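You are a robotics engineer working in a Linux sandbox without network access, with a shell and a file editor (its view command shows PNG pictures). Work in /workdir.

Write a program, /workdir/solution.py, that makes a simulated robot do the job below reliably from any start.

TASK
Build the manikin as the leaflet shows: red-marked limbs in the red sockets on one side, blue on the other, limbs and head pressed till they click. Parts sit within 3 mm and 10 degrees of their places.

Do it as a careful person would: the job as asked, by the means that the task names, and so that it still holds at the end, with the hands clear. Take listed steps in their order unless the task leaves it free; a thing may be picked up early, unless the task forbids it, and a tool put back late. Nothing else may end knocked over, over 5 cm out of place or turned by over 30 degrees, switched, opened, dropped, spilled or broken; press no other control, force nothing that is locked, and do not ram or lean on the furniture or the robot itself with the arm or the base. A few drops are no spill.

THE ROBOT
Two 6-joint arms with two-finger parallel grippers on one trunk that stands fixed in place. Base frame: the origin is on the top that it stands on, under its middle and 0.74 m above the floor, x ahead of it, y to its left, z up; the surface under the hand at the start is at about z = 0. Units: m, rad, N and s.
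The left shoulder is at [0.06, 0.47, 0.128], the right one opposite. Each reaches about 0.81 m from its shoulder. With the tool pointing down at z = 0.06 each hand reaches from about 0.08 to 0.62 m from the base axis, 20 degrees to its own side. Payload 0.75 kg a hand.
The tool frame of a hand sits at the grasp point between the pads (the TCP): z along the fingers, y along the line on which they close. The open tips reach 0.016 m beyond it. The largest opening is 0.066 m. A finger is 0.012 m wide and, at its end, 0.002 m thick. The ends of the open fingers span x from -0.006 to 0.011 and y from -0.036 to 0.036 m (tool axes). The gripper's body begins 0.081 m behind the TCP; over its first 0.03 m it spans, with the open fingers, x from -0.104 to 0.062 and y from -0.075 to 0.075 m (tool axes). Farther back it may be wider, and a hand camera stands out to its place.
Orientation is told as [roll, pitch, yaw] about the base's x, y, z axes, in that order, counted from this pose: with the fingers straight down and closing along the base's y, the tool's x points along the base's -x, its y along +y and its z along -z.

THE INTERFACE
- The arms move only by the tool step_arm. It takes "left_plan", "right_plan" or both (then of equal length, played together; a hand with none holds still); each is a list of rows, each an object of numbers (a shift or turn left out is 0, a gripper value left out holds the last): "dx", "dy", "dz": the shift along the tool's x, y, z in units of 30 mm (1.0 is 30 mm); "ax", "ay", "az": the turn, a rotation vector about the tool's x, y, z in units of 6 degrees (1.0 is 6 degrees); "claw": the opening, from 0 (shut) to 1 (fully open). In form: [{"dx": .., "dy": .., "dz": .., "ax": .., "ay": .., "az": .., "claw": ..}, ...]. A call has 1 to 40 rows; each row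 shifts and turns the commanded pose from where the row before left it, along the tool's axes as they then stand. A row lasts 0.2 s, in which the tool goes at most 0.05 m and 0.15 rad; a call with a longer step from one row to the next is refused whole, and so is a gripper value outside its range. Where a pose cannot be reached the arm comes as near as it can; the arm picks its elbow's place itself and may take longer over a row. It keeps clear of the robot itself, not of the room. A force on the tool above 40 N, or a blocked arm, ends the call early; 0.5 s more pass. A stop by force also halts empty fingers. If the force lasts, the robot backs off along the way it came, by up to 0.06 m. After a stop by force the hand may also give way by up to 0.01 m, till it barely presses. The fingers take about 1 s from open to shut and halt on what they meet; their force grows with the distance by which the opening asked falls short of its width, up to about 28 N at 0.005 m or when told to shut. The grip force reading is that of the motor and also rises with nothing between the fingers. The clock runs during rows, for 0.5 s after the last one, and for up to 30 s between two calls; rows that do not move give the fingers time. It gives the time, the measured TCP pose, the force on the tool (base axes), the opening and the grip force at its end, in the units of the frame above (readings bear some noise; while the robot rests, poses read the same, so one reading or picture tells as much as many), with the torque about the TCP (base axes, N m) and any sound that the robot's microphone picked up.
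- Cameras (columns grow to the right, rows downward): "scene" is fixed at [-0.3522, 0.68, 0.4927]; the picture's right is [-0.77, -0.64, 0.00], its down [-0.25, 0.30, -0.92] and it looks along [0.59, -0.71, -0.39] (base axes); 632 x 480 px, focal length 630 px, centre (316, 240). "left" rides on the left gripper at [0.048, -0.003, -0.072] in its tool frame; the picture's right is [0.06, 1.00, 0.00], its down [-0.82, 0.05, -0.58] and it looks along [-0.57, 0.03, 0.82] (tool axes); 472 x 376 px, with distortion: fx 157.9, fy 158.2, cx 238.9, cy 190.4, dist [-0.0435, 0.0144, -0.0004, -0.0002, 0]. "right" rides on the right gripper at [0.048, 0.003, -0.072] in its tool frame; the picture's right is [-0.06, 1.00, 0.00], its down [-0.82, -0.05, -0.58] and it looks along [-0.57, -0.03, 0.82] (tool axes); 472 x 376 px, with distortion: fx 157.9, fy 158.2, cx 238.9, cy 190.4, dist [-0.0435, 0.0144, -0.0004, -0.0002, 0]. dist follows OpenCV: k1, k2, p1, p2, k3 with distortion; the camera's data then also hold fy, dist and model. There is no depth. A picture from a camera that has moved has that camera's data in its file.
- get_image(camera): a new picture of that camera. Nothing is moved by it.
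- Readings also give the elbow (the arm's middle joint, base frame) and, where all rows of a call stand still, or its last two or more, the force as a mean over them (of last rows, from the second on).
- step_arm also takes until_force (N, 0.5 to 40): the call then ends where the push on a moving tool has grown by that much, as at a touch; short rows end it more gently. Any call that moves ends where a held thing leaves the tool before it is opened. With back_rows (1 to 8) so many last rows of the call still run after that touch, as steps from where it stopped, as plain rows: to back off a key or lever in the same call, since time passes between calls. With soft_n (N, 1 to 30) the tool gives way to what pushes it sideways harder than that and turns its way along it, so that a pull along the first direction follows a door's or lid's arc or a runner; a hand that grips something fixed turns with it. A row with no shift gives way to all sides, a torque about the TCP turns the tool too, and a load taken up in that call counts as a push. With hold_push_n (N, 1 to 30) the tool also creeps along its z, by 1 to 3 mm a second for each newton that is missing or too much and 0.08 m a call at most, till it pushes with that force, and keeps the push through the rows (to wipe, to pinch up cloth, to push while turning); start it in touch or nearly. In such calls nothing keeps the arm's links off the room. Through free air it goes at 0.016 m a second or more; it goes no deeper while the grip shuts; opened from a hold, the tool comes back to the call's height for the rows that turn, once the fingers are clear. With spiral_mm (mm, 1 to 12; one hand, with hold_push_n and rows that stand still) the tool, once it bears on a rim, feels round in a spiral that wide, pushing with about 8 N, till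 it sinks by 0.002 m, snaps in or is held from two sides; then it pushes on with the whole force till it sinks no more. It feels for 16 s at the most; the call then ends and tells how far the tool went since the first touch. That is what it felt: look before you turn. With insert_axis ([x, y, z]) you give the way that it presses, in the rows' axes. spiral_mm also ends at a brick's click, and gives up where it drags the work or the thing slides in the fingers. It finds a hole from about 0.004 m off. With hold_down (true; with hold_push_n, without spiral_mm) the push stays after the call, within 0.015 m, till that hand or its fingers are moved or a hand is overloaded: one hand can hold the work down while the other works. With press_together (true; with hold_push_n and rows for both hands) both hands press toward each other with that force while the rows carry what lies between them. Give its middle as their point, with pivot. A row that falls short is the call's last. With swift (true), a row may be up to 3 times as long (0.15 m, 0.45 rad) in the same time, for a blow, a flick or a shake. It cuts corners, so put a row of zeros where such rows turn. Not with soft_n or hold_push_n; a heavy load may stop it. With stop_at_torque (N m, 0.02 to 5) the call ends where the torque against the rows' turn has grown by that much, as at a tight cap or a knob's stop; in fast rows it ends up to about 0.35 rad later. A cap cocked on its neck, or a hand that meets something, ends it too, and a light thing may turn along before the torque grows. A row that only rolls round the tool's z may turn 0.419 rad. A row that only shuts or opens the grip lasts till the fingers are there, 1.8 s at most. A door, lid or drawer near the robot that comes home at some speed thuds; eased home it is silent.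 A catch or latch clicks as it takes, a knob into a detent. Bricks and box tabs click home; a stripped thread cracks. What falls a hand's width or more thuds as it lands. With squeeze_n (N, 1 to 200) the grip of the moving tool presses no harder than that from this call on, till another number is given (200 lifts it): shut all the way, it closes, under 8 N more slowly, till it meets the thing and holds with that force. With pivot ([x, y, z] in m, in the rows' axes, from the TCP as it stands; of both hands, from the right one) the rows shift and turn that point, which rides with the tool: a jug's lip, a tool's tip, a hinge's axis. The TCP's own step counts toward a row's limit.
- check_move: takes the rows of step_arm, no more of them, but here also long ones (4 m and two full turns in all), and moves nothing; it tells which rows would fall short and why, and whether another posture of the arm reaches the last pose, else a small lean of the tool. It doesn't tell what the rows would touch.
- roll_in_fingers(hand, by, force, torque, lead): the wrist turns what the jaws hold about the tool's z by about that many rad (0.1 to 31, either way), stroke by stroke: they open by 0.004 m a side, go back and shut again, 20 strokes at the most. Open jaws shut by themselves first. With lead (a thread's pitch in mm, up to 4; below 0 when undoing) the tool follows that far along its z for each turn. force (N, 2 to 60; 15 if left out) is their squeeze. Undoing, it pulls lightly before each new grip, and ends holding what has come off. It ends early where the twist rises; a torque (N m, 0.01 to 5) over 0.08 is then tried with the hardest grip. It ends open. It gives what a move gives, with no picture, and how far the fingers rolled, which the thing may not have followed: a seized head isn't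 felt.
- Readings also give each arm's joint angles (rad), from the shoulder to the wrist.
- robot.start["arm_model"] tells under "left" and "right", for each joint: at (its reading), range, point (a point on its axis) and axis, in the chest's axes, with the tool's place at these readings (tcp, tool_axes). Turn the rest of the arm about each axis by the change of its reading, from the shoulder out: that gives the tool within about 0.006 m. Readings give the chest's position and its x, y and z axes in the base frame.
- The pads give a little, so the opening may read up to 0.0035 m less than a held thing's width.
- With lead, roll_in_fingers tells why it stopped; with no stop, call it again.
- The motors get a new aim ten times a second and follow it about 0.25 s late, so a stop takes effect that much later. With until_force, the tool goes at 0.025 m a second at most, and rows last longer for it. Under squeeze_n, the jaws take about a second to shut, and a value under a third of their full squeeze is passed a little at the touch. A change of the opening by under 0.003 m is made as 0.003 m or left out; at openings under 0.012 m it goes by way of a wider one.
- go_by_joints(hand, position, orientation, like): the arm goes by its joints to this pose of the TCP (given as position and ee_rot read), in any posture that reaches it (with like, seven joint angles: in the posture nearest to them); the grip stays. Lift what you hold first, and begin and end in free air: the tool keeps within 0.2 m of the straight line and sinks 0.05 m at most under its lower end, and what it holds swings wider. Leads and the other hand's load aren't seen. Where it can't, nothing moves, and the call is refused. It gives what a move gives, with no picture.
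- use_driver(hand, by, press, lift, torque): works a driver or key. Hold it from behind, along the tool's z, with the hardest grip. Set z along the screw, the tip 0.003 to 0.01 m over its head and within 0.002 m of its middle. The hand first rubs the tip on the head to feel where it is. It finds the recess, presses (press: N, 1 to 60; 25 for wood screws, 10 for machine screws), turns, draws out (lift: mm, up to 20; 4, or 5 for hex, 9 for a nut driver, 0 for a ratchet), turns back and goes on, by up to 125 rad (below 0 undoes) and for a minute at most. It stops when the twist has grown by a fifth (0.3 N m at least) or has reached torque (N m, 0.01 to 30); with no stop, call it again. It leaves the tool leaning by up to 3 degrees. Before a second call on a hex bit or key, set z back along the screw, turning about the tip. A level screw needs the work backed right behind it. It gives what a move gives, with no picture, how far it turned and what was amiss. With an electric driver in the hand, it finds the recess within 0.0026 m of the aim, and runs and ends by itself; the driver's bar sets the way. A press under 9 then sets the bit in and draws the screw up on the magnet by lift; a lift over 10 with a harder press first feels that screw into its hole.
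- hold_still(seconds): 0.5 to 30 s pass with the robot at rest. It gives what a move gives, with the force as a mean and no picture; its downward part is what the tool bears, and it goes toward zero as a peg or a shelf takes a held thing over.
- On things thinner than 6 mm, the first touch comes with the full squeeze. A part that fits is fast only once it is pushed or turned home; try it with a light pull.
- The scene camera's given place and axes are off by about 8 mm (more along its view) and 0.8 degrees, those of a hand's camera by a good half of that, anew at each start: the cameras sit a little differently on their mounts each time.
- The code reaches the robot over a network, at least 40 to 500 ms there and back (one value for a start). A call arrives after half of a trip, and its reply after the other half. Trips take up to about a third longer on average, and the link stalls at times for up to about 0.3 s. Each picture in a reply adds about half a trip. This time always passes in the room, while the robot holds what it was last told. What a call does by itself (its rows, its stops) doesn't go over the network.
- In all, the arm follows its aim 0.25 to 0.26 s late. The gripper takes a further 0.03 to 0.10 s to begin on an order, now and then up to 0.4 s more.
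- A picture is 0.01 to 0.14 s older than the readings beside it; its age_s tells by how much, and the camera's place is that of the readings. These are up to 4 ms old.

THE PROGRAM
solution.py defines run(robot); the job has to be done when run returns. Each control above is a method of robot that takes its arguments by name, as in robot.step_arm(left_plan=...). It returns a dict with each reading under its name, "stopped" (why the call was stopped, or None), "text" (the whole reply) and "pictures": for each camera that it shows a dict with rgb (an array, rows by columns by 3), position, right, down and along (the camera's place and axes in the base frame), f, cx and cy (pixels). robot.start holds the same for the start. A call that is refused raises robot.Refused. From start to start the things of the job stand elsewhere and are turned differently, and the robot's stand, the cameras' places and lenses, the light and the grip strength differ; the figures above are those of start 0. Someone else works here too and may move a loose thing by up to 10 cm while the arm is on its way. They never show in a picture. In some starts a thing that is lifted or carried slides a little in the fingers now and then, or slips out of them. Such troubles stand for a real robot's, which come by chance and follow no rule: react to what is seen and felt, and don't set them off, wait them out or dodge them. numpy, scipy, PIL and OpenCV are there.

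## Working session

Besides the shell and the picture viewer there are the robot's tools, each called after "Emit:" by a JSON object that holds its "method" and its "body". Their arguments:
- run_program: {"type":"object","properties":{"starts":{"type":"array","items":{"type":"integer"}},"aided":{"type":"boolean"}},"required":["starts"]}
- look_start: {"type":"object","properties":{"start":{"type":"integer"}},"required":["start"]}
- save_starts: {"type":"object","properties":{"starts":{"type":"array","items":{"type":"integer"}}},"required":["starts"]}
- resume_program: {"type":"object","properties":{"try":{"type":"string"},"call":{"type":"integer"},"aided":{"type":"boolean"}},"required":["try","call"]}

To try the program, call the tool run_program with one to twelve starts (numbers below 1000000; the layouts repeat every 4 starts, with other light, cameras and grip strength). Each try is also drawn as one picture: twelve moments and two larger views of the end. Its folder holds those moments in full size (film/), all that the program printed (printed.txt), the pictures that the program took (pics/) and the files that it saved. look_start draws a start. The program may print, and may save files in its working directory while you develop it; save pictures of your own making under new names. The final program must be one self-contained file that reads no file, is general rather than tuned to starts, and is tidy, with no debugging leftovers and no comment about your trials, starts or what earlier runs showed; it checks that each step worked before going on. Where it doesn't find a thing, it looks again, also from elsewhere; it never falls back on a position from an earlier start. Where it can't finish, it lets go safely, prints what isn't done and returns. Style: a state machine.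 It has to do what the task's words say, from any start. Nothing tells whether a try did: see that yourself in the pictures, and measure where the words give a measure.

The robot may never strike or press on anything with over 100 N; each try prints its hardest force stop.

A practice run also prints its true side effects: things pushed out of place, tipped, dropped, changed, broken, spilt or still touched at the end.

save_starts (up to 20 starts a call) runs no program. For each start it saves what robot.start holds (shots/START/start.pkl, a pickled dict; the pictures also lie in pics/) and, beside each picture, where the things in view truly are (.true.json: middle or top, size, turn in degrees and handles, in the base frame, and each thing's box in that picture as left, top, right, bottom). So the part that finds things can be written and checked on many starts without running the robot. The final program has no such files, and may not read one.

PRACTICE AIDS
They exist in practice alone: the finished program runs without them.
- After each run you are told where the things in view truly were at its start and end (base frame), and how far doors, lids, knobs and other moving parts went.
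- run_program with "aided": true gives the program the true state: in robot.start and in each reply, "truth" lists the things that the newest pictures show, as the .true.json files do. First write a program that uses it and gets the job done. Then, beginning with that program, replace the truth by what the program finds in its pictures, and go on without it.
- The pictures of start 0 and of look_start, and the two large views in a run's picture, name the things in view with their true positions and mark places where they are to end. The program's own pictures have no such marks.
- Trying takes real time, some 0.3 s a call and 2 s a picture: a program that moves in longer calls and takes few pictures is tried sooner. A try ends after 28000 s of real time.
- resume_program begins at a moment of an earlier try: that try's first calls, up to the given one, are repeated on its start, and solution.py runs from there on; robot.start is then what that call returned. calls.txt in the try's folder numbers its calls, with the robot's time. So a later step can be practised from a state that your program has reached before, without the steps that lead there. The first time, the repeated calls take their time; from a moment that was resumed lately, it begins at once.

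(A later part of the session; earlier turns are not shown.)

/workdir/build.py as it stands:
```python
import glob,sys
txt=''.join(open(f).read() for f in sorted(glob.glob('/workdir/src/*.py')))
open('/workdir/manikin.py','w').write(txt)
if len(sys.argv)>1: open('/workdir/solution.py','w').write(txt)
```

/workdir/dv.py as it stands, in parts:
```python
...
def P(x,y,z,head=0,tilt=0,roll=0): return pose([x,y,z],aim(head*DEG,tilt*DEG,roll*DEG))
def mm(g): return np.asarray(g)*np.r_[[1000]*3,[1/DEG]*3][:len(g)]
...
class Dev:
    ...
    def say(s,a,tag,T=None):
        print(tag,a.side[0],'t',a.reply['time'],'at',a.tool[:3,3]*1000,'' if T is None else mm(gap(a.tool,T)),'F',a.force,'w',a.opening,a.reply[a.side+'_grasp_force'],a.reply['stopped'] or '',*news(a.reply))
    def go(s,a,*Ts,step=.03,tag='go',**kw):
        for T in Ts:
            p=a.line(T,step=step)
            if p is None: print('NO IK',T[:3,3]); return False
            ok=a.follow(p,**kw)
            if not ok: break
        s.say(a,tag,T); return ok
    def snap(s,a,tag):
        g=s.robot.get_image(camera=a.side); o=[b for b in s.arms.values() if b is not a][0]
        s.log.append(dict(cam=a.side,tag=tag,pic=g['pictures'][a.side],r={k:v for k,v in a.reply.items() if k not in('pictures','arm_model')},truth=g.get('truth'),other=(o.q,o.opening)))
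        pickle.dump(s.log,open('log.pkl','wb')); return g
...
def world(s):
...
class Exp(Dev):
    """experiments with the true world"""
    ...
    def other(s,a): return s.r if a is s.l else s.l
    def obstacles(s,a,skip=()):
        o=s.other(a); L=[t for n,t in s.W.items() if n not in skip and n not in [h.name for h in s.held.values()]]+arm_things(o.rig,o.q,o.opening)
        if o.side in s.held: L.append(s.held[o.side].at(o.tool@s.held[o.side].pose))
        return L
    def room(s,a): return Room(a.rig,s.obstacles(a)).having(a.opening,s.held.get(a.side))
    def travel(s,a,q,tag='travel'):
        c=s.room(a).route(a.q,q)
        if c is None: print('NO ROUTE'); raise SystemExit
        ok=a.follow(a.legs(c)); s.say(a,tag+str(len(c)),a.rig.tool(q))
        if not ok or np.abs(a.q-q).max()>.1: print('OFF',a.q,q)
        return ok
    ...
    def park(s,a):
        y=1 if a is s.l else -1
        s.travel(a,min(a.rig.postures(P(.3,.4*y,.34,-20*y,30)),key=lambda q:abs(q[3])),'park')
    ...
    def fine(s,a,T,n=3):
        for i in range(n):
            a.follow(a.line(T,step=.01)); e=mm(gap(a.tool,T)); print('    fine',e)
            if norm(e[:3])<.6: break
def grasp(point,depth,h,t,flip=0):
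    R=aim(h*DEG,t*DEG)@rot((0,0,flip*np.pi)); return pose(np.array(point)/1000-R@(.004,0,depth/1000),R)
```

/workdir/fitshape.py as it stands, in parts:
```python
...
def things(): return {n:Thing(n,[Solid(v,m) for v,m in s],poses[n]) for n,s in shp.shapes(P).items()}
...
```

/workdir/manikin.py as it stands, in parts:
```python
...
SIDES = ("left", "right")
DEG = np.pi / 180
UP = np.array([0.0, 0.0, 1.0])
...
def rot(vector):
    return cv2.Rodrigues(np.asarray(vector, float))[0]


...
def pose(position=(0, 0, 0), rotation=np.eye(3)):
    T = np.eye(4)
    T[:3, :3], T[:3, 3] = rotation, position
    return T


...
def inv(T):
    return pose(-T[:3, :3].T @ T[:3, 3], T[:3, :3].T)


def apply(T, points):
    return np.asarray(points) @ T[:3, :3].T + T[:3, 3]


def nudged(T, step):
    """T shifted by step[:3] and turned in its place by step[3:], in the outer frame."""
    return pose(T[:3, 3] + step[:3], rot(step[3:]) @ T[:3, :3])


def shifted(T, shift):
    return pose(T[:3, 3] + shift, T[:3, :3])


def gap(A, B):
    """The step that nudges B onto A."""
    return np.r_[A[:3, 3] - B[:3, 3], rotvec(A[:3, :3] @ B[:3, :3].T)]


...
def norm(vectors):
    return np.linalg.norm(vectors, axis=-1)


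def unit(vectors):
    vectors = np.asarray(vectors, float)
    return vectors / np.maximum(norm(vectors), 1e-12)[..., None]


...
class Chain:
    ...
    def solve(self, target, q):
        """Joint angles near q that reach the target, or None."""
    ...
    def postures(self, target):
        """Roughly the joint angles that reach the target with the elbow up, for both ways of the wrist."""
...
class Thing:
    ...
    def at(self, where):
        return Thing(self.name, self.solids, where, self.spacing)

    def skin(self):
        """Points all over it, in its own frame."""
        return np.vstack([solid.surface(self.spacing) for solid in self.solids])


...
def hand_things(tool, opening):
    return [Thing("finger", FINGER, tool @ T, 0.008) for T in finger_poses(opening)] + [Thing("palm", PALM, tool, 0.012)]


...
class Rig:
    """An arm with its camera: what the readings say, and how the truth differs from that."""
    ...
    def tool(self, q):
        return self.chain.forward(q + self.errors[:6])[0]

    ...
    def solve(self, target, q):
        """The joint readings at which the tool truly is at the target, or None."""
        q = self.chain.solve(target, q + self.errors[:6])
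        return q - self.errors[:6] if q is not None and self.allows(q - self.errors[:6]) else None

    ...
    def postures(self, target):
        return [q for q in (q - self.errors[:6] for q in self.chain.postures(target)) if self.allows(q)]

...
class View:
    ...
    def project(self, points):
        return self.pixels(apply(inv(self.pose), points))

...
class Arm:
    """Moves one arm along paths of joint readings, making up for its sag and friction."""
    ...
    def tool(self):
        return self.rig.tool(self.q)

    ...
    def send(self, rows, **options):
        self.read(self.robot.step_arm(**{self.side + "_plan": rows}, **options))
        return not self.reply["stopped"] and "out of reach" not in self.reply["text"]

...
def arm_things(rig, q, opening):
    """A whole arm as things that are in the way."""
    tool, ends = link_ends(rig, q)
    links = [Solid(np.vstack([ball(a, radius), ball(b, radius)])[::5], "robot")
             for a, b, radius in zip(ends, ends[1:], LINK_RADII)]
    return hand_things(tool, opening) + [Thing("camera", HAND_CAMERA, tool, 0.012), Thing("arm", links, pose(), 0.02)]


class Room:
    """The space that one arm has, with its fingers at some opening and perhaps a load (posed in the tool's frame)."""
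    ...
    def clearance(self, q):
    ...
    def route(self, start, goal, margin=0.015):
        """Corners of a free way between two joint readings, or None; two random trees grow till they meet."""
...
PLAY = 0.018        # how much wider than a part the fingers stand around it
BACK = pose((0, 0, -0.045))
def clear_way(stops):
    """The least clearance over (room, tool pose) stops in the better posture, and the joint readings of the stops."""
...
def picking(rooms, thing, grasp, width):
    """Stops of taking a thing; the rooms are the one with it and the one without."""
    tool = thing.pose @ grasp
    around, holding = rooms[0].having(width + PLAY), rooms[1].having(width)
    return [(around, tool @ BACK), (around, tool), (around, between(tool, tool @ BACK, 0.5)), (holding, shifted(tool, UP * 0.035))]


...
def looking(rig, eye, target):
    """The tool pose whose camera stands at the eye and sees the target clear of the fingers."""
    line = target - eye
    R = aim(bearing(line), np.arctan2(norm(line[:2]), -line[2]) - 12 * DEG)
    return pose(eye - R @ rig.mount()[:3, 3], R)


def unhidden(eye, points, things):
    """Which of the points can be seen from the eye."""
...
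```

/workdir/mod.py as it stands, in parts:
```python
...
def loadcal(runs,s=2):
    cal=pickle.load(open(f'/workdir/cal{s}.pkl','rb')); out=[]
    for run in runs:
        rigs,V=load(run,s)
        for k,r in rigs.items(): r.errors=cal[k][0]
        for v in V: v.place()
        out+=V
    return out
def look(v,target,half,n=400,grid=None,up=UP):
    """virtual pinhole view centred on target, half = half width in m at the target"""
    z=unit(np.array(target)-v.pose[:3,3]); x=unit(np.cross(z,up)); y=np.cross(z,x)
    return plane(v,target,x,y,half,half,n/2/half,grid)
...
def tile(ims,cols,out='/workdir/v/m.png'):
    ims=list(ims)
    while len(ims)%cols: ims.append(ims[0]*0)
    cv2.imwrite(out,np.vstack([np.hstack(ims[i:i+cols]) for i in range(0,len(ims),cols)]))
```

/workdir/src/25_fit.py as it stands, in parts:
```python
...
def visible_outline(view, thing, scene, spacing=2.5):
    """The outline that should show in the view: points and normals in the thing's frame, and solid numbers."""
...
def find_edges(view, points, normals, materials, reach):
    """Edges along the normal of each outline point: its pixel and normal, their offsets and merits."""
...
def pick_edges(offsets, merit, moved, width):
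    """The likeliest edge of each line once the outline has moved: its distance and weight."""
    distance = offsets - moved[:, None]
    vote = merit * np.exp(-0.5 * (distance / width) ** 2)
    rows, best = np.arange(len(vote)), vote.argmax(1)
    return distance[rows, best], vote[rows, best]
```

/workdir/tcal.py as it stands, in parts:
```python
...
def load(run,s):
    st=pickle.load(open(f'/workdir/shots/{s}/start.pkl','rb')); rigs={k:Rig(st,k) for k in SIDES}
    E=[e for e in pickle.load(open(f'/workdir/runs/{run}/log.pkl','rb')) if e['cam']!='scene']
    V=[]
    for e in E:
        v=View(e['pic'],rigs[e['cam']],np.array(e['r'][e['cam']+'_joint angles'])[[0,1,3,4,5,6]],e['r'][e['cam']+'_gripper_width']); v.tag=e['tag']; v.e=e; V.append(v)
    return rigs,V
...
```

View /workdir/v/m.png

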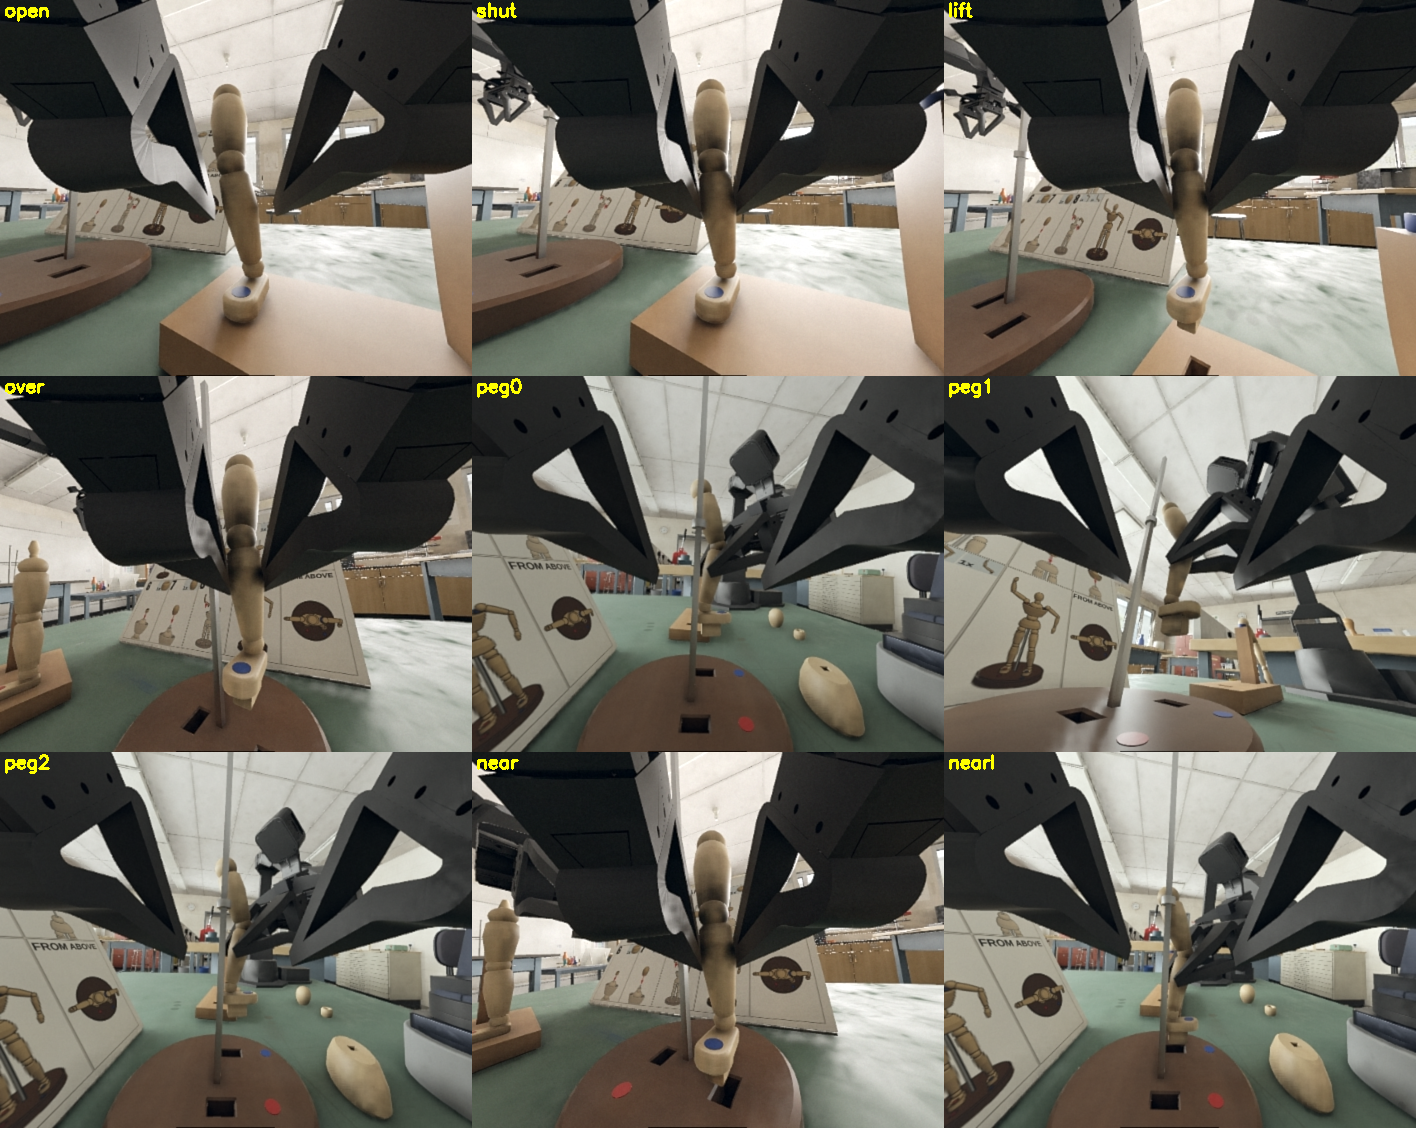

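```bash
cd /workdir && export OMP_NUM_THREADS=1
cat >> src/25_fit.py <<'E'


def outline_lines(view, thing, scene, reach):
    """For the thing's outline in a view: how each point moves with the thing, and the edges across it."""
    points, normals, index = visible_outline(view, thing, scene + [thing])
    if len(points) < 4:
        return None
    points, normals = apply(thing.pose, points), normals @ thing.pose[:3, :3].T
    materials = np.array([solid.material for solid in thing.solids])[index]
    pixels, across, offsets, merit = find_edges(view, points, normals, materials, reach)
    slope = np.stack([((view.project(points + 1e-6 * e) - pixels) * across).sum(1) * 1e6 for e in np.eye(3)], 1)
    return points, slope, offsets, merit


def fit(thing, sightings, spread, pivot=(0, 0, 0), widths=(3, 1.5, 1, 0.8)):
    """Lays a thing's outline on its edges, starting from its pose, which is good to about the spread.

    A sighting is a view, the pose of the frame that carried the thing then, and the other things.
    Gives the new pose, the share of the outline that lies on edges, and the outline's number of points.
    """
    spread, centre = np.asarray(spread), pose(pivot)
    start = where = thing.pose @ centre
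    for turn, width in enumerate(widths):
        reach, columns = int(3 * width + 1) + (6 if turn == 0 else 0), []
        for view, carrier, scene in sightings:
            lines = outline_lines(view, thing.at(carrier @ where @ inv(centre)), scene, reach)
            if lines:
                points, slope = apply(inv(carrier), lines[0]), lines[1] @ carrier[:3, :3]
                columns.append((np.c_[slope, np.cross(points - where[:3, 3], slope)], *lines[2:]))
        if not columns:
            return thing.pose, 0.0, 0
        J, offsets, merit = (np.vstack(column) for column in zip(*columns))
        drift, step = gap(where, start), np.zeros(6)
        if turn == 0:
            step = best_guess(J, merit, spread, reach)
            width = width / 1.5
        for _ in range(5):
            distance, weight = pick_edges(offsets, merit, J @ step, width)
            step = step + np.linalg.solve((J.T * weight) @ J + np.diag(spread ** -2.0),
                                          J.T @ (weight * distance) - (drift + step) / spread ** 2)
        where = nudged(where, step)
    return where @ inv(centre), float(pick_edges(offsets, merit, J @ step, 1.0)[1].mean()), len(J)


def best_guess(J, merit, spread, reach):
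    """Of many random steps within the spread, the one that puts most of the outline near edges."""
    some = slice(None, None, max(1, len(J) // 400))
    steps = np.random.default_rng(0).normal(size=(1500, 6)) * np.linspace(0, 1.3, 1500)[:, None]
    places = np.arange(merit.shape[1])
    votes = (merit[some, :, None] * np.exp(-0.5 * ((places[:, None] - places) / 3) ** 2)).max(1)
    columns = np.round(2 * ((steps * spread) @ J[some].T + reach)).astype(int) + 1
    gains = np.pad(votes, ((0, 0), (1, 1)))[np.arange(len(votes)), np.clip(columns, 0, len(places) + 1)].mean(1)
    return steps[np.argmax(gains - 0.002 * (steps ** 2).sum(1))] * spread
E
python build.py; cat > ov.py <<'E'
from mod import *
import dv
from dv import mm,world,grasp
def views(run,s=2):
    V={v.tag:v for v in loadcal([run],s)}
    st=pickle.load(open(f'/workdir/shots/{s}/start.pkl','rb')); cal=pickle.load(open(f'/workdir/cal{s}.pkl','rb')); rigs={k:Rig(st,k) for k in SIDES}
    for k in rigs: rigs[k].errors=cal[k][0]
    for v in V.values():
        o=rigs['left' if v.rig.side=='right' else 'right']; v.other=o.tool(v.e['other'][0])
        v.robot=hand_things(v.tool,v.opening)[:2]+arm_things(o,*v.e['other'])
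    return V
def over(v,things,c,half,size=400,scene=()):
    im=look(v,c,half,size)
    for t in things:
        p,_,_=visible_outline(v,t,list(things)+list(scene),1.5); X=apply(t.pose,p)-v.pose[:3,3]
        z=unit(c-v.pose[:3,3]);x=unit(np.cross(z,UP));y=np.cross(z,x);k=norm(c-v.pose[:3,3])/(X@z)*size/2/half
        for a,b in zip(X@x*k+size/2,X@y*k+size/2):
            if 1<=a<size and 0<=b<size: im[int(b),int(a)-1:int(a)+1]=(255,0,255)
    return im
E
python - <<'E'
from ov import *
V=views('009_start2'); W=world(2); n='blue leg'; sc=[t for k,t in W.items() if k!=n]
print([t for t in V['pre'].e['truth'] if 'leg' in t['name']])
sp=np.r_[[.002]*3,[3*DEG]*3]; piv=(0,0,.05)
t=time.time(); T,s,c=fit(W[n],[(V[k],pose(),sc) for k in('pre','open')],sp,piv); print('holder',mm(gap(T,W[n].pose)),s,c,time.time()-t)
H=W[n].at(inv(V['shut'].tool)@T); car=lambda v:v.tool if v.rig.side=='right' else v.other
for tags in(['shut'],['lift'],['over'],['near'],['over','peg0'],['over','peg1'],['near','nearl'],['over','peg0','peg1','peg2','near','nearl']):
    T,s,c=fit(H,[(V[k],car(V[k]),sc) for k in tags],sp,piv); print(tags,mm(gap(T,H.pose)),round(s,2),c)
H.pose=T; Tw=V['near'].tool@T; print(mm(gap(Tw,W['stand'].pose)), mm(gap(V['shut'].tool@T,W['blue holder'].pose)))
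ims=[over(V[k],[H.at(car(V[k])@T)],apply(car(V[k])@T,(0,0,z)),h) for z,h in((.06,.085),(-.002,.025)) for k in('lift','peg0','peg1','near')]
tile(ims,4)
E
```

```text
[{'name': 'straight manikin leg', 'centre': [0.206, 0.203, 0.084], 'size': [0.025, 0.035, 0.153], 'yaw': -107.0, 'tilt': 0, 'foot_top_z': [0.008, 0.161]}, {'name': 'bent manikin leg', 'centre': [0.232, -0.179, 0.084], 'size': [0.035, 0.043, 0.153], 'yaw': -103.0, 'tilt': 3, 'foot_top_z': [0.007, 0.161]}]
holder [-0.47  2.16  0.47 -0.43  1.01  1.83] 0.3671237490593361 348 0.10668110847473145
['shut'] [ 0.53 -0.05 -0.29 -2.99 -2.7   3.6 ] 0.37 202
['lift'] [ 0.35  0.25  0.28 -3.3  -3.31  3.86] 0.37 205
['over'] [ 0.56  0.27 -1.52 -2.61 -2.34  4.18] 0.36 202
['near'] [ 0.6   0.18 -1.13 -2.34 -2.48  4.18] 0.35 202
['over', 'peg0'] [ 0.52  0.12 -1.55 -2.24 -2.08  4.23] 0.34 302
['over', 'peg1'] [-0.13  0.21  2.19 -3.   -4.18  3.93] 0.33 297
['near', 'nearl'] [ 0.73  0.14 -2.3  -2.19 -1.48  4.  ] 0.34 297
['over', 'peg0', 'peg1', 'peg2', 'near', 'nearl'] [ 0.22  0.47 -1.25 -4.14 -2.17  3.52] 0.33 788
[-17.18 -29.12  40.7    5.24   0.68   4.11] [ 9.22 45.99 20.74  1.75  0.55  3.77]
```

View /workdir/v/m.png

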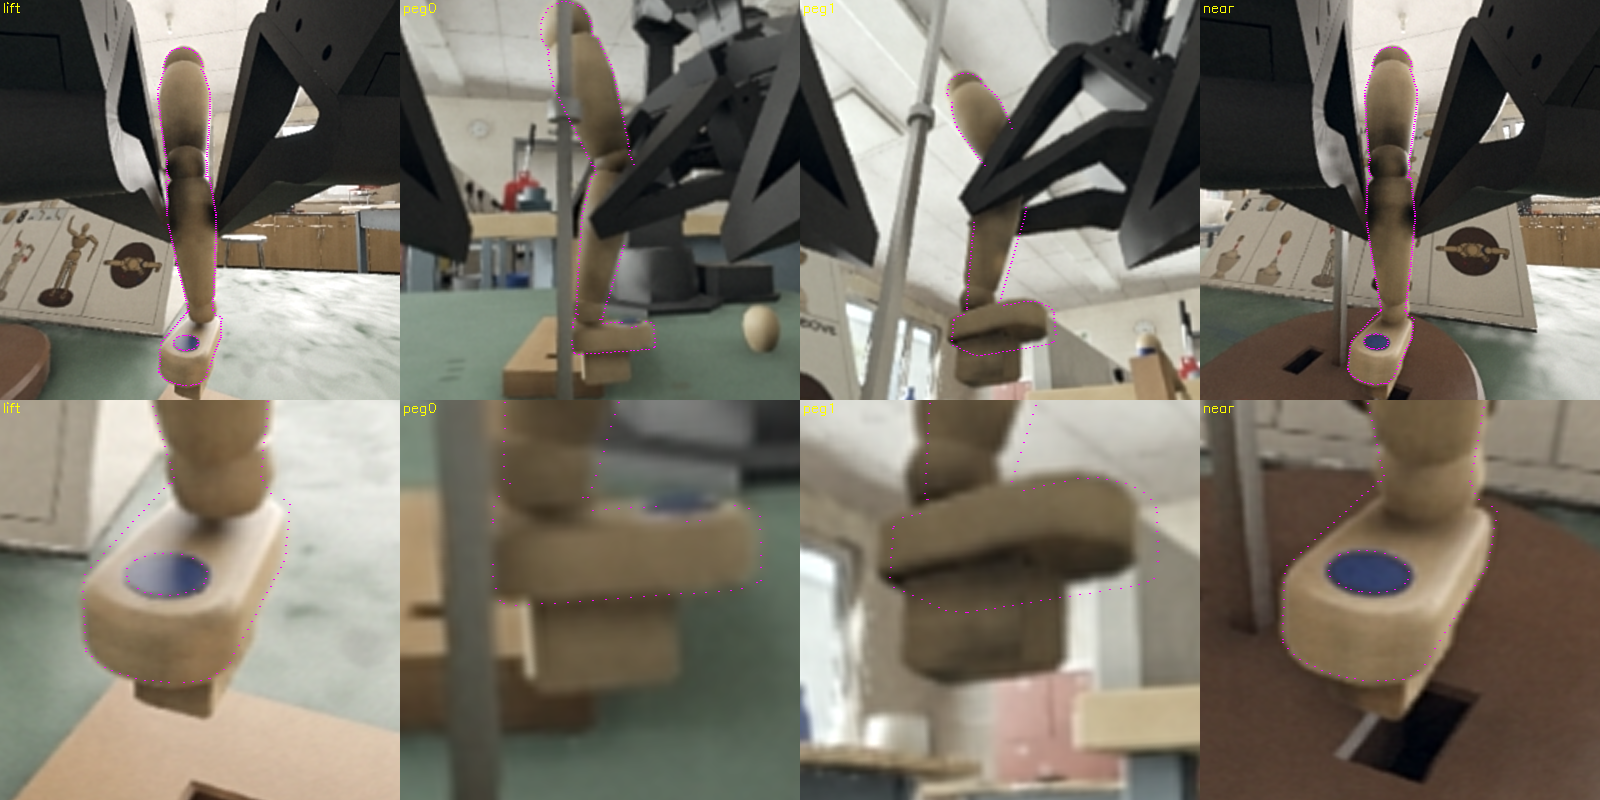

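```bash
cd /workdir && export OMP_NUM_THREADS=1 && python - <<'E'
from ov import *
V=views('009_start2'); W=world(2); F=pickle.load(open('shape.pkl','rb'))[1]; W['stand'].pose=F['stand']
for k,v in V.items():
    sc=[t for n,t in W.items() if n not in('stand',)]
    T,s,c=fit(W['stand'],[(v,pose(),sc)],np.r_[[.003]*3,[1*DEG]*3],(0,0,.03)); print(k,v.rig.side,v.q,mm(gap(T,W['stand'].pose)),round(s,2),c, mm(v.q-np.array(v.e['r'][v.rig.side+'_joint angles'])[[0,1,3,4,5,6]])[3:], v.e['pic'].get('age_s'))
cal=pickle.load(open('cal2.pkl','rb')); print({k:(c[0][:6]/DEG,mm(c[0][6:])) for k,c in cal.items()})
Q=np.array([v.q for v in loadcal(['005_start2']) if v.rig.side=='left']); print(Q.min(0),Q.max(0))
P1,poses,corr=pickle.load(open('shape.pkl','rb'))
for v in loadcal(['007_start2']):
    if v.tag in corr and norm(gap(corr[v.tag],v.pose)[:3])>.0012: print(v.tag,v.q,mm(gap(corr[v.tag],v.pose)))
E
```

```text
pre right [ 1.74 -0.08  2.51 -1.31  1.1   2.25] [-0.07 -0.2  -0.48 -0.19  0.4  -0.32] 0.4 106 [ 0.03  0.04 -0.09] 0.077
open right [ 1.58  0.02  2.5  -1.47  0.99  2.33] [ 2.71  1.85 -1.58  0.2   0.1   0.01] 0.37 90 [ 0.11  0.05 -0.1 ] 0.076
shut right [ 1.58  0.01  2.5  -1.46  0.99  2.33] [ 2.75  1.86 -1.65  0.31  0.11 -0.  ] 0.37 90 [ 0.11  0.09 -0.05] 0.08
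lift right [ 1.58 -0.12  2.46 -1.36  1.02  2.12] [ 0.58  0.15 -1.39  0.07 -0.19 -0.7 ] 0.41 109 [ 0.13  0.12 -0.02] 0.084
over right [ 1.58  0.19  2.03 -1.37  0.95  2.02] [-0.08  0.23 -1.25  0.31 -0.66 -0.02] 0.32 145 [ 0.16  0.16 -0.11] 0.093
peg0 left [ 0.94  0.16  2.06  1.47  0.64 -1.91] [ 0.46  0.34 -0.14 -0.19  0.13  1.03] 0.37 256 [-0.09  0.07  0.23] 0.091
peg1 left [ 1.45  0.44  2.3   0.43 -1.18 -0.13] [ 1.15 -0.22  0.19  0.03 -0.   -0.47] 0.15 224 [-0.26  0.24  0.08] 0.079
peg2 left [ 0.95  0.16  2.06 -1.67 -0.68  1.23] [-0.21  0.47 -0.47 -0.13  0.18  0.97] 0.39 256 [-0.05 -0.05  0.28] 0.1
near right [ 1.58  0.25  2.06 -1.45  0.94  2.14] [-0.6  -0.31 -0.56  0.05 -0.1  -1.03] 0.37 184 [ 0.11  0.08 -0.08] 0.086
nearl left [ 0.95  0.16  2.06 -1.67 -0.68  1.24] [-0.05  0.38  0.01 -0.26  0.2   0.85] 0.37 259 [-0.1  -0.08  0.33] 0.075
{'left': (array([-0.23,  0.43, -0.38, -0.02,  1.09, -2.08]), array([3.82, 3.07, 0.1 , 0.07, 0.02, 0.15])), 'right': (array([-0.73,  0.19,  0.11,  2.43, -0.15,  0.83]), array([ 0.75,  6.5 , -3.69, -0.43, -0.55, -0.  ]))}
[-0.62 -1.06  0.96 -0.81  0.93 -1.68] [1.83 0.18 2.22 0.8  2.17 1.88]
slegl3 [ 0.77 -0.33  2.04  0.29  1.33 -1.24] [ 0.13 -0.15 -1.26 -0.   -0.04 -0.01]
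```

```bash
cd /workdir && export OMP_NUM_THREADS=1 && cat >> ov.py <<'E'
def whole(v,things,k=2,hands=True):
    im=cv2.resize(v.rgb[...,::-1],None,fx=k,fy=k,interpolation=cv2.INTER_CUBIC); keep=v.robot; v.robot=[]
    for t in list(things)+([r for r in keep[2:] if r.name!='arm'] if hands else []):
        p,_,_=visible_outline(v,t,[t],2); 
        for a in v.project(apply(t.pose,p)): cv2.circle(im,tuple(int(round(x)) for x in (a+.5)*k-.5),1,(255,0,255) if t in things else (0,255,0),-1)
    v.robot=keep; im=np.ascontiguousarray(im[::-1,::-1]); cv2.putText(im,getattr(v,'tag',''),(2,14),0,.5,(0,255,255),1); return im
E
python - <<'E'
from ov import *
V=views('009_start2'); W=world(2); F=pickle.load(open('shape.pkl','rb'))[1]; W['stand'].pose=F['stand']
tile([whole(V[k],[W[n] for n in('stand','blue holder','blue arm','head','neck','pelvis')],1.8) for k in('peg1','peg2')],2)
E
```

```text
(no output)
```

View /workdir/v/m.png

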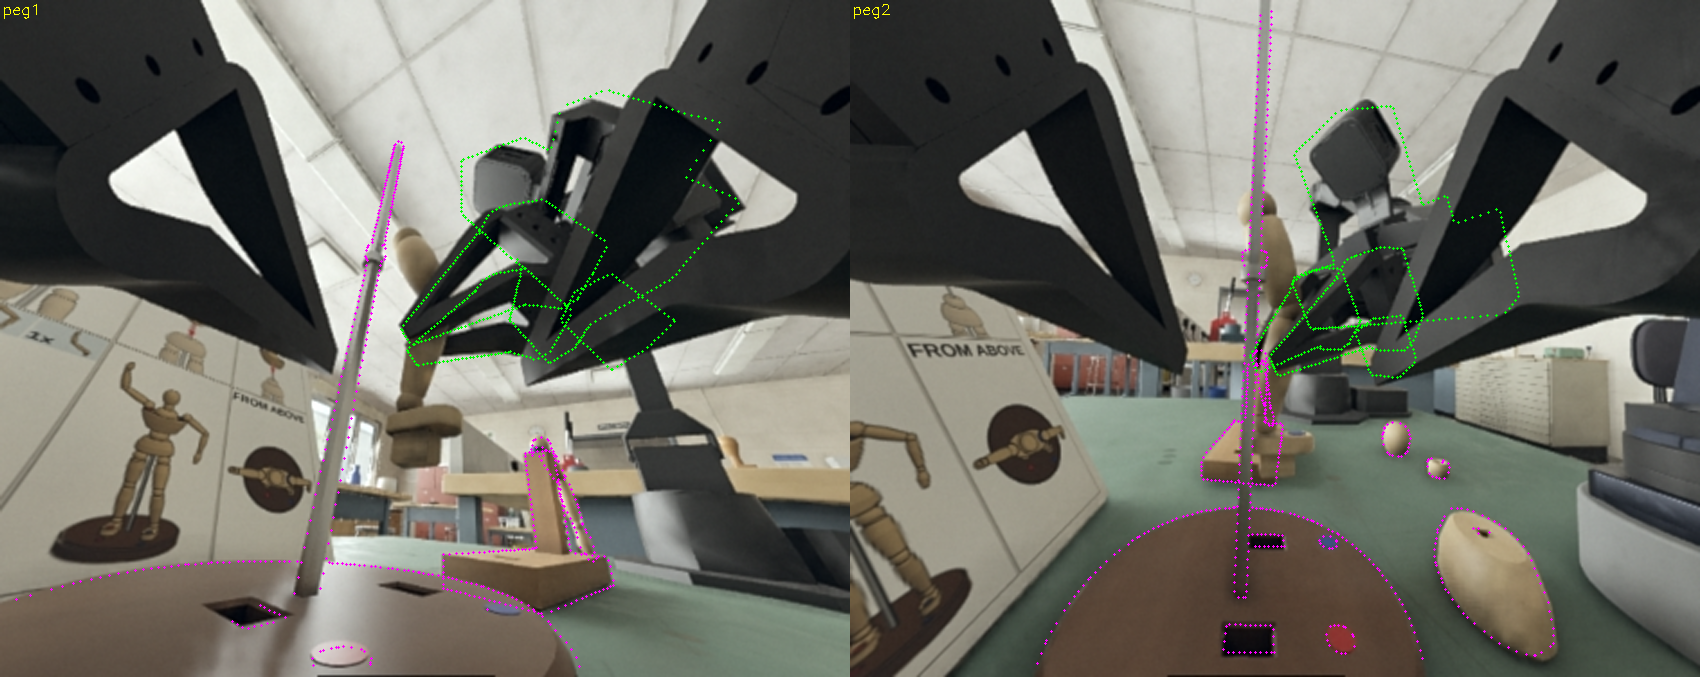

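```bash
cd /workdir && export OMP_NUM_THREADS=1 && cat >> dv.py <<'E'
def bestpick(d,a,n,cands,w):
    others=d.obstacles(a,[n]); rooms=(Room(a.rig,others+[d.W[n]]),Room(a.rig,others))
    r=[(clear_way(picking(rooms,d.W[n],G,w)),G) for G in cands]
    (c,way),G=max(r,key=lambda x:round(x[0][0],3)); print('pick',n,c,[round(x[0][0]*1000) for x in r]); return G,way
def take(d,a,n,G,way,w):
    a.grip(w+PLAY); d.travel(a,way[0]); T=d.W[n].pose@G
    d.go(a,T,step=.012); d.fine(a,T,2); a.grip(0); d.say(a,'shut',T); T=a.tool
    d.held[a.side]=d.W[n].at(inv(T)@d.W[n].pose); d.go(a,shifted(T,UP*.04),step=.006); return T
def portrait(d,a,n,count,dist,seed=0):
    b=d.other(a); H=d.held[a.side]; rng=np.random.default_rng(seed); sy=1 if a is d.l else -1; got=[]
    sk=H.skin(); mid=(sk.min(0)+sk.max(0))/2; k=0
    for trial in range(400):
        if len(got)>=count: break
        T=P(rng.uniform(.17,.27),sy*rng.uniform(.06,.14),rng.uniform(.25,.36),-sy*rng.uniform(20,110),rng.uniform(40,90))@pose(rotation=rot((0,0,rng.uniform(-2.5,2.5)*(trial>0))))
        qs=[q for q in a.rig.postures(T) if q[4]>.4 and abs(q[3])<1.7 and d.room(a).clearance(q)>.02]
        if not qs: continue
        keep=a.q; a.q=qs[0]; Tp=T@H.pose; c=apply(Tp,mid); room=d.room(b); found=[]
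        for j in range(300):
            u=unit(rng.normal(size=3)); e=c+u*dist; ul=u@Tp[:3,:3]
            if any(ul@g>.85 for g in got+[f[1] for f in found]): continue
            for q in b.rig.postures(looking(b.rig,e,c)):
                if q[4]>.3 and abs(q[3])<1.7 and room.clearance(q)>.018 and unhidden(e,apply(Tp,sk[::40]),arm_things(a.rig,a.q,a.opening)).mean()>.7: found.append((q,ul)); break
            if len(found)==3: break
        a.q=keep
        if len(found)<(3 if trial<30 else 2 if trial<100 else 1) or not d.room(a).route(a.q,qs[0]): continue
        d.travel(a,qs[0])
        for q,ul in found:
            if d.room(b).route(b.q,q): d.travel(b,q); b.send([{}]); d.snap(b,f'{n}{len(got)}'); d.log[-1]['H']=H.pose; got.append(ul); print('view',ul)
        d.park(b)
    d.snap(a,f'{n}own'); d.log[-1]['H']=H.pose
def putback(d,a,n,T,w):
    up=shifted(T,UP*.04); d.travel(a,min(a.rig.postures(up),key=lambda q:np.abs(q-d.pickq).max())); d.go(a,shifted(T,UP*.02),step=.008); d.go(a,shifted(T,UP*.002),step=.004,until_force=15); a.grip(w+PLAY); del d.held[a.side]; d.go(a,T@BACK,step=.012)
E
cat > solution.py <<'E'
import sys; sys.path.insert(0,'/workdir')
from dv import *
def run(robot):
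    d=Exp(robot,2); l,r,W=d.l,d.r,d.W
    d.go(r,shifted(r.tool,UP*.03)); d.go(l,shifted(l.tool,UP*.1))
    A=range(0,360,15)
    for a,n,c,w,cnt,dist in[(r,'neck',[grasp((0,0,10),10,h,20) for h in A],.02,5,.1),(r,'head',[grasp((0,0,21),9,h,30) for h in A],.033,7,.1),
        (l,'waist',[grasp((0,0,11),9,h,25) for h in A],.034,5,.1),(l,'chest',[grasp((0,0,34),7,h,t) for h in(0,180) for t in(0,15,30)],.042,8,.11),
        (r,'pelvis',[grasp((0,0,16),7,h,t) for h in(0,180) for t in(0,15,30,45)],.039,6,.1),
        (r,'blue leg',[grasp((-11.2,6.8,110),8,h,t) for h in A for t in(60,75)],.025,10,.125),(l,'red leg',[grasp((.3,2.5,107),8,h,t) for h in A for t in(60,75)],.025,10,.125),
        (r,'blue arm',[grasp((52.8,.9,-17),8,h,t) for h in(180,) for t in(30,50,70)],.014,10,.12),(l,'red arm',[grasp((-54,.3,46),8,h,t) for h in A for t in(60,75)],.014,10,.12)]:
        G,way=bestpick(d,a,n,c,w); d.pickq=way[-1]; T=take(d,a,n,G,way,w); portrait(d,a,n,cnt,dist); putback(d,a,n,T,w); d.park(a)
E
cat > fake.py <<'E'
# kinematic stand-in for the robot, to check plans without running them
from dv import *
import importlib
class Fake:
    class Refused(Exception): pass
    def __init__(s,n):
        s.start=pickle.load(open(f'/workdir/shots/{n}/start.pkl','rb')); s.r={k:v for k,v in s.start.items() if k not in('pictures','arm_model')}; s.calls=s.pics=0
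    def get_image(s,camera): s.pics+=1; return dict(pictures=s.start['pictures'])
def follow(self,path,**kw):
    f=FK; self.q=path[-1]; f.calls+=1; f.r['time']+=.2*len(path)+1; f.r[self.side+'_joint angles']=list(np.insert(self.q,2,0)); self.reply=f.r; return True
def grip(self,o,**kw): self.opening=max(o,.02); FK.r[self.side+'_gripper_width']=self.opening
Arm.follow=follow; Arm.grip=grip; Arm.send=lambda *a,**k:True
os.makedirs('/tmp/fake',exist_ok=True); os.chdir('/tmp/fake'); FK=Fake(int(sys.argv[1])); t=time.time()
import solution; solution.run(FK); print(FK.calls,FK.pics,FK.r['time'],time.time()-t,file=sys.stderr)
E
python fake.py 2; grep -v '^travel\|^go\|fine\|^park' /tmp/fake/out.txt | cut -c1-150 | tr '\n' ' ' | sed 's/view//g; s/pick/\n/g' | cut -c1-420
```

```text
 neck 0.0023532455059296284 [-1000, -1000, 2, 2, 2, 2, 2, 2, 2, 2, 2, 2, 2, 2, 2, 2, 2, 2, 2, 2, 2, 2, 2, 2] shut r t 14.6 at [  25.1484 -164.3199   20.7753] [ 0.     -0.0156  0.0103 -0.0001  0.0005  0.0001] F [0.2 0.2 0. ] w 0.02 0.1   [ 0.5136 -0.0759 -0.8547]  [ 0.5976  0.4791 -0.643 ]  [-0.2396  0.1262 -0.9626]  [-0.0334 -0.3972 -0.9171] 
 head 0.010078091604903954 [-1000, -1000, 10, 10, 10, 10, 10, 10, 10, 10, 10, 6, -1000, -1000, 7, 10, 10, 10, 10, 10, 10, 10, 10, 10] shut r t 132.00000000000003 at [  31.4967 -229.1099   30.8072] [-0.0011 -0.0159  0.013  -0.0002  0.0008  0.0001] F [0.2 0.2 0. ] w 0.02 0.1  
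 waist 0.002151765720696034 [2, 2, 2, 2, -1, -12, -1, -1, -11, -9, -13, -3, -13, -1000, 1, 2, 2, 2, 2, 2, 2, 2, 2, 2] shut l t 158.4 at [105.0401  62.1738  20.8472] [-0.  0.  0. -0. -0. -0.] F [-0.3 -0.5  0.3] w 0.02 0.0  
 chest 0.008292196609628086 [8, 8, -1000, -1000, -1000, -1000] shut l t 185.39999999999998 at [ 15.1713 182.1067  41.0061] [ 0.003   0.0192  0.0061  0.     -0.      0.    ] F [-0.3 -0.5  0.3] w 0.02 0.0  
 pelvis 0.0018044897410085135 [-2, -1000, -1000, -1000, -2, -2, 2, -1000] shut r t 213.19999999999993 at [110.9895 -26.0343  24.0622] [ 0. -0.  0.  0.  0.  0.] F [0.2 0.2 0. ] w 0.02 0.1  
 blue leg 0.00984171558669224 [-1000, -1000, -1000, -1000, -1000, -1000, 1, -1000, 7, 7, 8, 8, 9, 9, 10, 10, 10, 10, 10, 9, 9, 9, -1000, -8, 3, -1 shut r t 244.99999999999991 at [ 233.7106 -175.2627  136.5335] [-0. -0.  0.  0.  0.  0.] F [0.2 0.2 0. ] w 0.02 0.1   [-0.7673  0.2366 -0.596 ]  [-0.3612 -0.6488 -0.6698]  [-0.0029 -0.2894 -0.9572]  [0.4177 0.895  0.1567]  [0.8672 0.4924 0.074 ]  [-0.8555 -0.4296 -0.289 ] 
 red leg 0.009828486698641607 [-25, -24, -11, -15, -14, -10, -1000, -1000, 10, -2, 10, 10, 10, 10, 9, 10, 10, 10, 10, 10, 9, 10, 10, -1000, -1000, shut l t 426.1999999999998 at [209.2652 204.3371 133.6592] [-0.      0.      0.0001 -0.      0.     -0.    ] F [-0.3 -0.5  0.3] w 0.02 0.0   [-0.1464 -0.5876 -0.7958]  [ 0.9631 -0.1509 -0.2231]  [ 0.5015 -0.6159 -0.6075]  [-0.2725 -0.9069 -0.3215]  [ 0.2808 -0.2104 -0.9364
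 blue arm 0.0058127787796124165 [6, -19, -52] shut r t 606.7999999999997 at [ 197.2477 -326.193    94.8731] [-0.  0.  0. -0. -0. -0.] F [0.2 0.2 0. ] w 0.02 0.1   [-0.2565 -0.951  -0.1725]  [-0.779  -0.0195 -0.6267]  [-0.4927 -0.5838 -0.6453]  [ 0.2152 -0.6632 -0.7169]  [ 0.4046 -0.908  -0.1087]  [-0.0947 -0.0424 -0.9946]  [-0.2242  0.6523 -0.724 ]  [-0.7401  0.6128 -0.277 ]  [-0.7322 -0.6646 -0.1487]  [ 0.7246 -0.46
 red arm 0.009375522851336957 [9, 9, 9, 8, 7, 4, 3, -23, -1, -1000, 1, -1000, -5, -25, 6, -21, 7, 7, 8, 7, 9, 0, 9, 1, 2, -14, 9, -1000, 9, -1000, shut l t 756.9999999999998 at [251.9029 340.8055 156.6463] [-0.  0.  0.  0.  0.  0.] F [-0.3 -0.5  0.3] w 0.02 0.0   [ 0.4771 -0.8703 -0.1224]  [ 0.8787 -0.477  -0.0201]  [ 0.7527  0.6561 -0.0551]  [ 0.5431 -0.3048  0.7824]  [0.856  0.1435 0.4967]  [ 0.4828  0.5167 -0.7071175 53 884.3999999999999 162.76423692703247
```

```bash
cd /workdir && export OMP_NUM_THREADS=1 && sed -i 's/arm_things(a.rig,a.q,a.opening)).mean()>.7/arm_things(a.rig,a.q,max(a.opening,d.w))).mean()>.7/; s/for trial in range(400):/for trial in range(200):/; s/if len(found)<(3 if trial<30 else 2 if trial<100 else 1)/if len(found)<(3 if trial<15 else 2 if trial<50 else 1)/; s/    a.grip(w+PLAY); d.travel(a,way\[0\])/    d.w=w; a.grip(w+PLAY); d.travel(a,way[0])/' dv.py && python fake.py 2; grep  '^view\|^pick\|NO' /tmp/fake/out.txt | cut -c1-24 | tr '\n' ' ' | sed 's/view//g; s/pick/\n/g' | cut -c1-420
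```

```text
 neck 0.002353245505  [-0.197   0.1731 -0  [ 0.5721 -0.1269 -0  [ 0.5191  0.4368 -0 
 head 0.010078091604 
 waist 0.00215176572 
 chest 0.00829219660 
 pelvis 0.0018044897 
 blue leg 0.00984171  [-0.4787 -0.2904 -0  [-0.9434  0.0482 -0  [-0.7469  0.6121 -0  [ 0.0847 -0.589  -0  [-0.4502  0.5344 -0  [ 0.5316  0.8302 -0  [-0.7227 -0.6327 -0  [ 0.2091  0.7504 -0  [0.8072 0.4181 0.41  [-0.492   0.8519  0 
 red leg 0.009828486  [-0.1464 -0.5876 -0  [ 0.9631 -0.1509 -0  [ 0.5015 -0.6159 -0  [ 0.8011  0.5382 -0  [ 0.5978  0.2533 -0  [-0.2725 -0.9069 -0  [ 0.2808 -0.2104 -0  [0.6242 0.7194 0.30  [-0.5321  0.7976 -0  [-0.495   0.8101  0 
 blue arm 0.00581277  [-0.2565 -0.951  -0  [-0.779  -0.0195 -0  [-0.4927 -0.5838 -0  [ 0.2152 -0.6632 -0  [ 0.4046 -0.908  -0  [-0.0947 -0.0424 -0  [-0.6726  0.6003 -0  [-0.0081  0.6326 -0  [-0.7322 -0.6646 -0 
 red arm 0.009375522  [ 0.4771 -0.8703 -0  [ 0.8787 -0.477  -0  [ 0.7527  0.6561 -0  [ 0.5431 -0.3048  0  [0.856  0.1435 0.49  [ 0.4828  0.5167 -0  [ 0.7723 -0.2372 -0  [-0.1954 -0.9807 -0  [ 0.9795  0.111  -0  [ 0.2634 -0.4018 -0 173 51 830.2 100.6955623626709
```

```bash
cd /workdir && export OMP_NUM_THREADS=1 && sed -i 's/,\([5-8]\),\.1)/,\1,.122)/g; s/,8,\.11)/,8,.135)/' solution.py && sed -i 's/room.clearance(q)>.018/room.clearance(q)>.013/; s/max(a.opening,d.w))).mean()>.7/max(a.opening,d.w))).mean()>.6/' dv.py && python fake.py 2; grep  '^view\|^pick\|NO' /tmp/fake/out.txt | cut -c1-12 | tr '\n' ' ' | sed 's/view//g; s/pick/\n/g' | cut -c1-220
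```

```text
 neck 0.  [ 0.264  [ 0.38   [ 0.753  [-0.437  [-0.302 
 head 0.  [ 0.773  [ 0.038  [ 0.992  [-0.731  [-0.367  [-0.195  [ 0.643  [ 0.847  [0.8002 
 waist 0  [ 0.930  [ 0.428  [ 0.852  [-0.313  [ 0.578 
 chest 0  [ 0.532  [ 0.106  [-0.565  [-0.947  [-0.641  [ 0.443  [-0.051  [ 0.477  [-0.434 
 pelvis   [-0.222  [-0.918  [ 0.193  [-0.181  [-0.725  [ 0.454 
 blue le  [-0.709  [-0.207  [-0.883  [-0.522  [-0.922  [ 0.326  [0.9344  [0.5375  [ 0.677  [ 0.205  [ 0.617 
 red leg  [-0.146  [ 0.965  [ 0.642  [ 0.767  [ 0.724  [-0.658  [-0.686  [-0.257  [-0.152  [ 0.113 
 blue ar  [-0.910  [-0.761  [-0.008  [-0.485  [-0.145  [ 0.412  [-0.862  [-0.505  [ 0.339  [-0.156 
 red arm  [ 0.477  [-0.090  [ 0.878  [ 0.870  [0.6446  [ 0.474  [ 0.518  [ 0.950  [ 0.498  [-0.256  [ 0.846 221 85 1169.6000000000006 46.087833881378174
```

Emit:
{"method": "run_program", "body": {"starts": [2], "aided": true}}

```text
start 2: the program ran to its end; ended at 1342 s after 443 calls; force stops 0; side effects: none; picture: runs/010_start2/film.png
truly, at the start (base frame, m): manikin stand middle [0.24, -0.018, 0.149], turned -97.0 degrees; manikin pelvis middle [0.111, -0.026, 0.016], turned -107.0 degrees; manikin waist ball middle [0.105, 0.062, 0.009], turned -103.0 degrees; manikin chest middle [0.016, 0.186, 0.029], turned -102.0 degrees; manikin neck middle [0.025, -0.164, 0.008], turned -94.0 degrees; straight manikin leg middle [0.206, 0.203, 0.084], turned -107.0 degrees; bent manikin leg middle [0.232, -0.179, 0.084], turned -103.0 degrees; raised manikin arm middle [0.242, 0.313, 0.15], turned -107.0 degrees; hanging manikin arm middle [0.197, -0.297, 0.07], turned -103.0 degrees; manikin head middle [0.032, -0.23, 0.02], turned -91.0 degrees; limb holder middle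 [0.222, 0.245, 0.053], turned -107.0 degrees; limb holder middle [0.218, -0.235, 0.053], turned -103.0 degrees; leaflet middle [0.443, 0.067, 0.133], turned -92.0 degrees
truly, at the end (base frame, m): manikin stand middle [0.24, -0.018, 0.149], turned -97.0 degrees; manikin pelvis middle [0.114, -0.028, 0.016], turned -107.0 degrees; manikin waist ball middle [0.104, 0.06, 0.009], turned -103.0 degrees; manikin chest middle [0.016, 0.185, 0.029], turned -103.0 degrees; manikin neck middle [0.026, -0.164, 0.008], turned -89.0 degrees; straight manikin leg middle [0.206, 0.203, 0.084], turned -107.0 degrees; bent manikin leg middle [0.215, -0.098, 0.021], turned -115.0 degrees; raised manikin arm middle [0.243, 0.312, 0.15], turned -107.0 degrees; hanging manikin arm middle [0.355, -0.214, 0.076], turned -46.0 degrees; manikin head middle [0.029, -0.231, 0.02], turned -90.0 degrees; limb holder middle [0.221, 0.245, 0.053], turned -107.0 degrees; limb holder middle [0.316, -0.163, 0.053], turned -46.0 degrees; leaflet middle [0.445, 0.068, 0.133], turned -92.0 degrees
```

```bash
cd /workdir; grep -v '^travel\|^go\|fine\|^park\|^view\|^pick' runs/010_start2/out.txt | cut -c1-200 | head -30; grep '^travel\|^go\|^park' runs/010_start2/out.txt | grep -v ' $' | cut -c1-330 | head -12
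```

```text
shut r t 18.2 at [  26.935  -166.2593   20.0551] [ 1.7866 -1.955  -0.7099 -0.5677 -0.2996  0.0538] F [0.3 5.3 1.2] w 0.0183 31.1 
shut r t 107.3 at [  31.1105 -231.3414   30.691 ] [-0.3872 -2.2474 -0.1032 -0.6506  0.1003 -0.1579] F [-1.  -3.4  1.1] w 0.0304 30.6 
shut l t 242.9 at [104.0874  59.4428  21.5493] [-0.9527 -2.7309  0.7021 -0.6069  0.163  -0.0945] F [ 1.  -7.   0.4] w 0.0325 30.8 
shut l t 346.4 at [ 14.2826 181.3221  40.9602] [-0.8858 -0.7653 -0.0398 -0.2255 -0.0702 -0.2738] F [1.8 4.5 0. ] w 0.0397 31.2 
shut r t 525.9 at [109.6748 -26.9815  22.9523] [-1.3147 -0.9471 -1.1099 -0.4078  0.2796  0.0609] F [ 0.8 -0.1  2.9] w 0.0377 30.9 
shut r t 659.2 at [ 233.7508 -175.9381  136.0812] [ 0.0402 -0.6754 -0.4523 -0.3848  0.0662  0.3413] F [-1.1  5.9  0.2] w 0.0226 30.9 
OFF [ 0.464 -0.709  1.244  0.503  0.749 -0.492] [ 1.089   0.0349  1.2423  0.4214  1.1028 -0.513 ]
shut l t 859.4 at [209.1552 204.2005 132.9246] [-0.11   -0.1366 -0.7345  0.1211  0.0421  0.3643] F [2.2 2.8 0.4] w 0.0229 31.2 
shut r t 1024.1 at [ 196.4059 -325.586    95.0165] [-0.8418  0.607   0.1434  0.2439  0.0761 -0.0304] F [2.9 1.8 1.7] w 0.0136 30.8 
OFF [ 1.518 -0.244  1.979 -1.114  0.962 -0.183] [ 1.6581 -0.2145  1.978  -1.5575  1.0025 -0.0877]
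shut l t 1192.3 at [251.1625 340.3673 156.2128] [-0.7404 -0.4382 -0.4335  0.2436  0.0233  0.1079] F [ 4.7  1.8 -0.5] w 0.0122 30.6 
travel2 l t 738.3 at [194.1917 328.9042 715.1887] [-29.4651 326.5333 335.447  -50.6241 -36.23    37.0159] F [-0.2 -0.4  0.4] w 0.0597 0.0  left hand out of reach, approached as far as the arm can: row 16 (row 16: the arm can't take that pose from this posture; short by 0.016 m and 0.052 rad)
travel1 r t 1102.7 at [228.192  -98.31   286.4994] [ 30.3134 -33.262  -57.9504  -2.2421  22.6221  -8.5717] F [1.1 0.7 0.1] w 0.0 21.2 stopped in row 19 (right hand): the held thing left the tool; the commanded pose is now the measured one stopped in row 19 (right hand): the held thing left the tool; the commanded pose is now the
```

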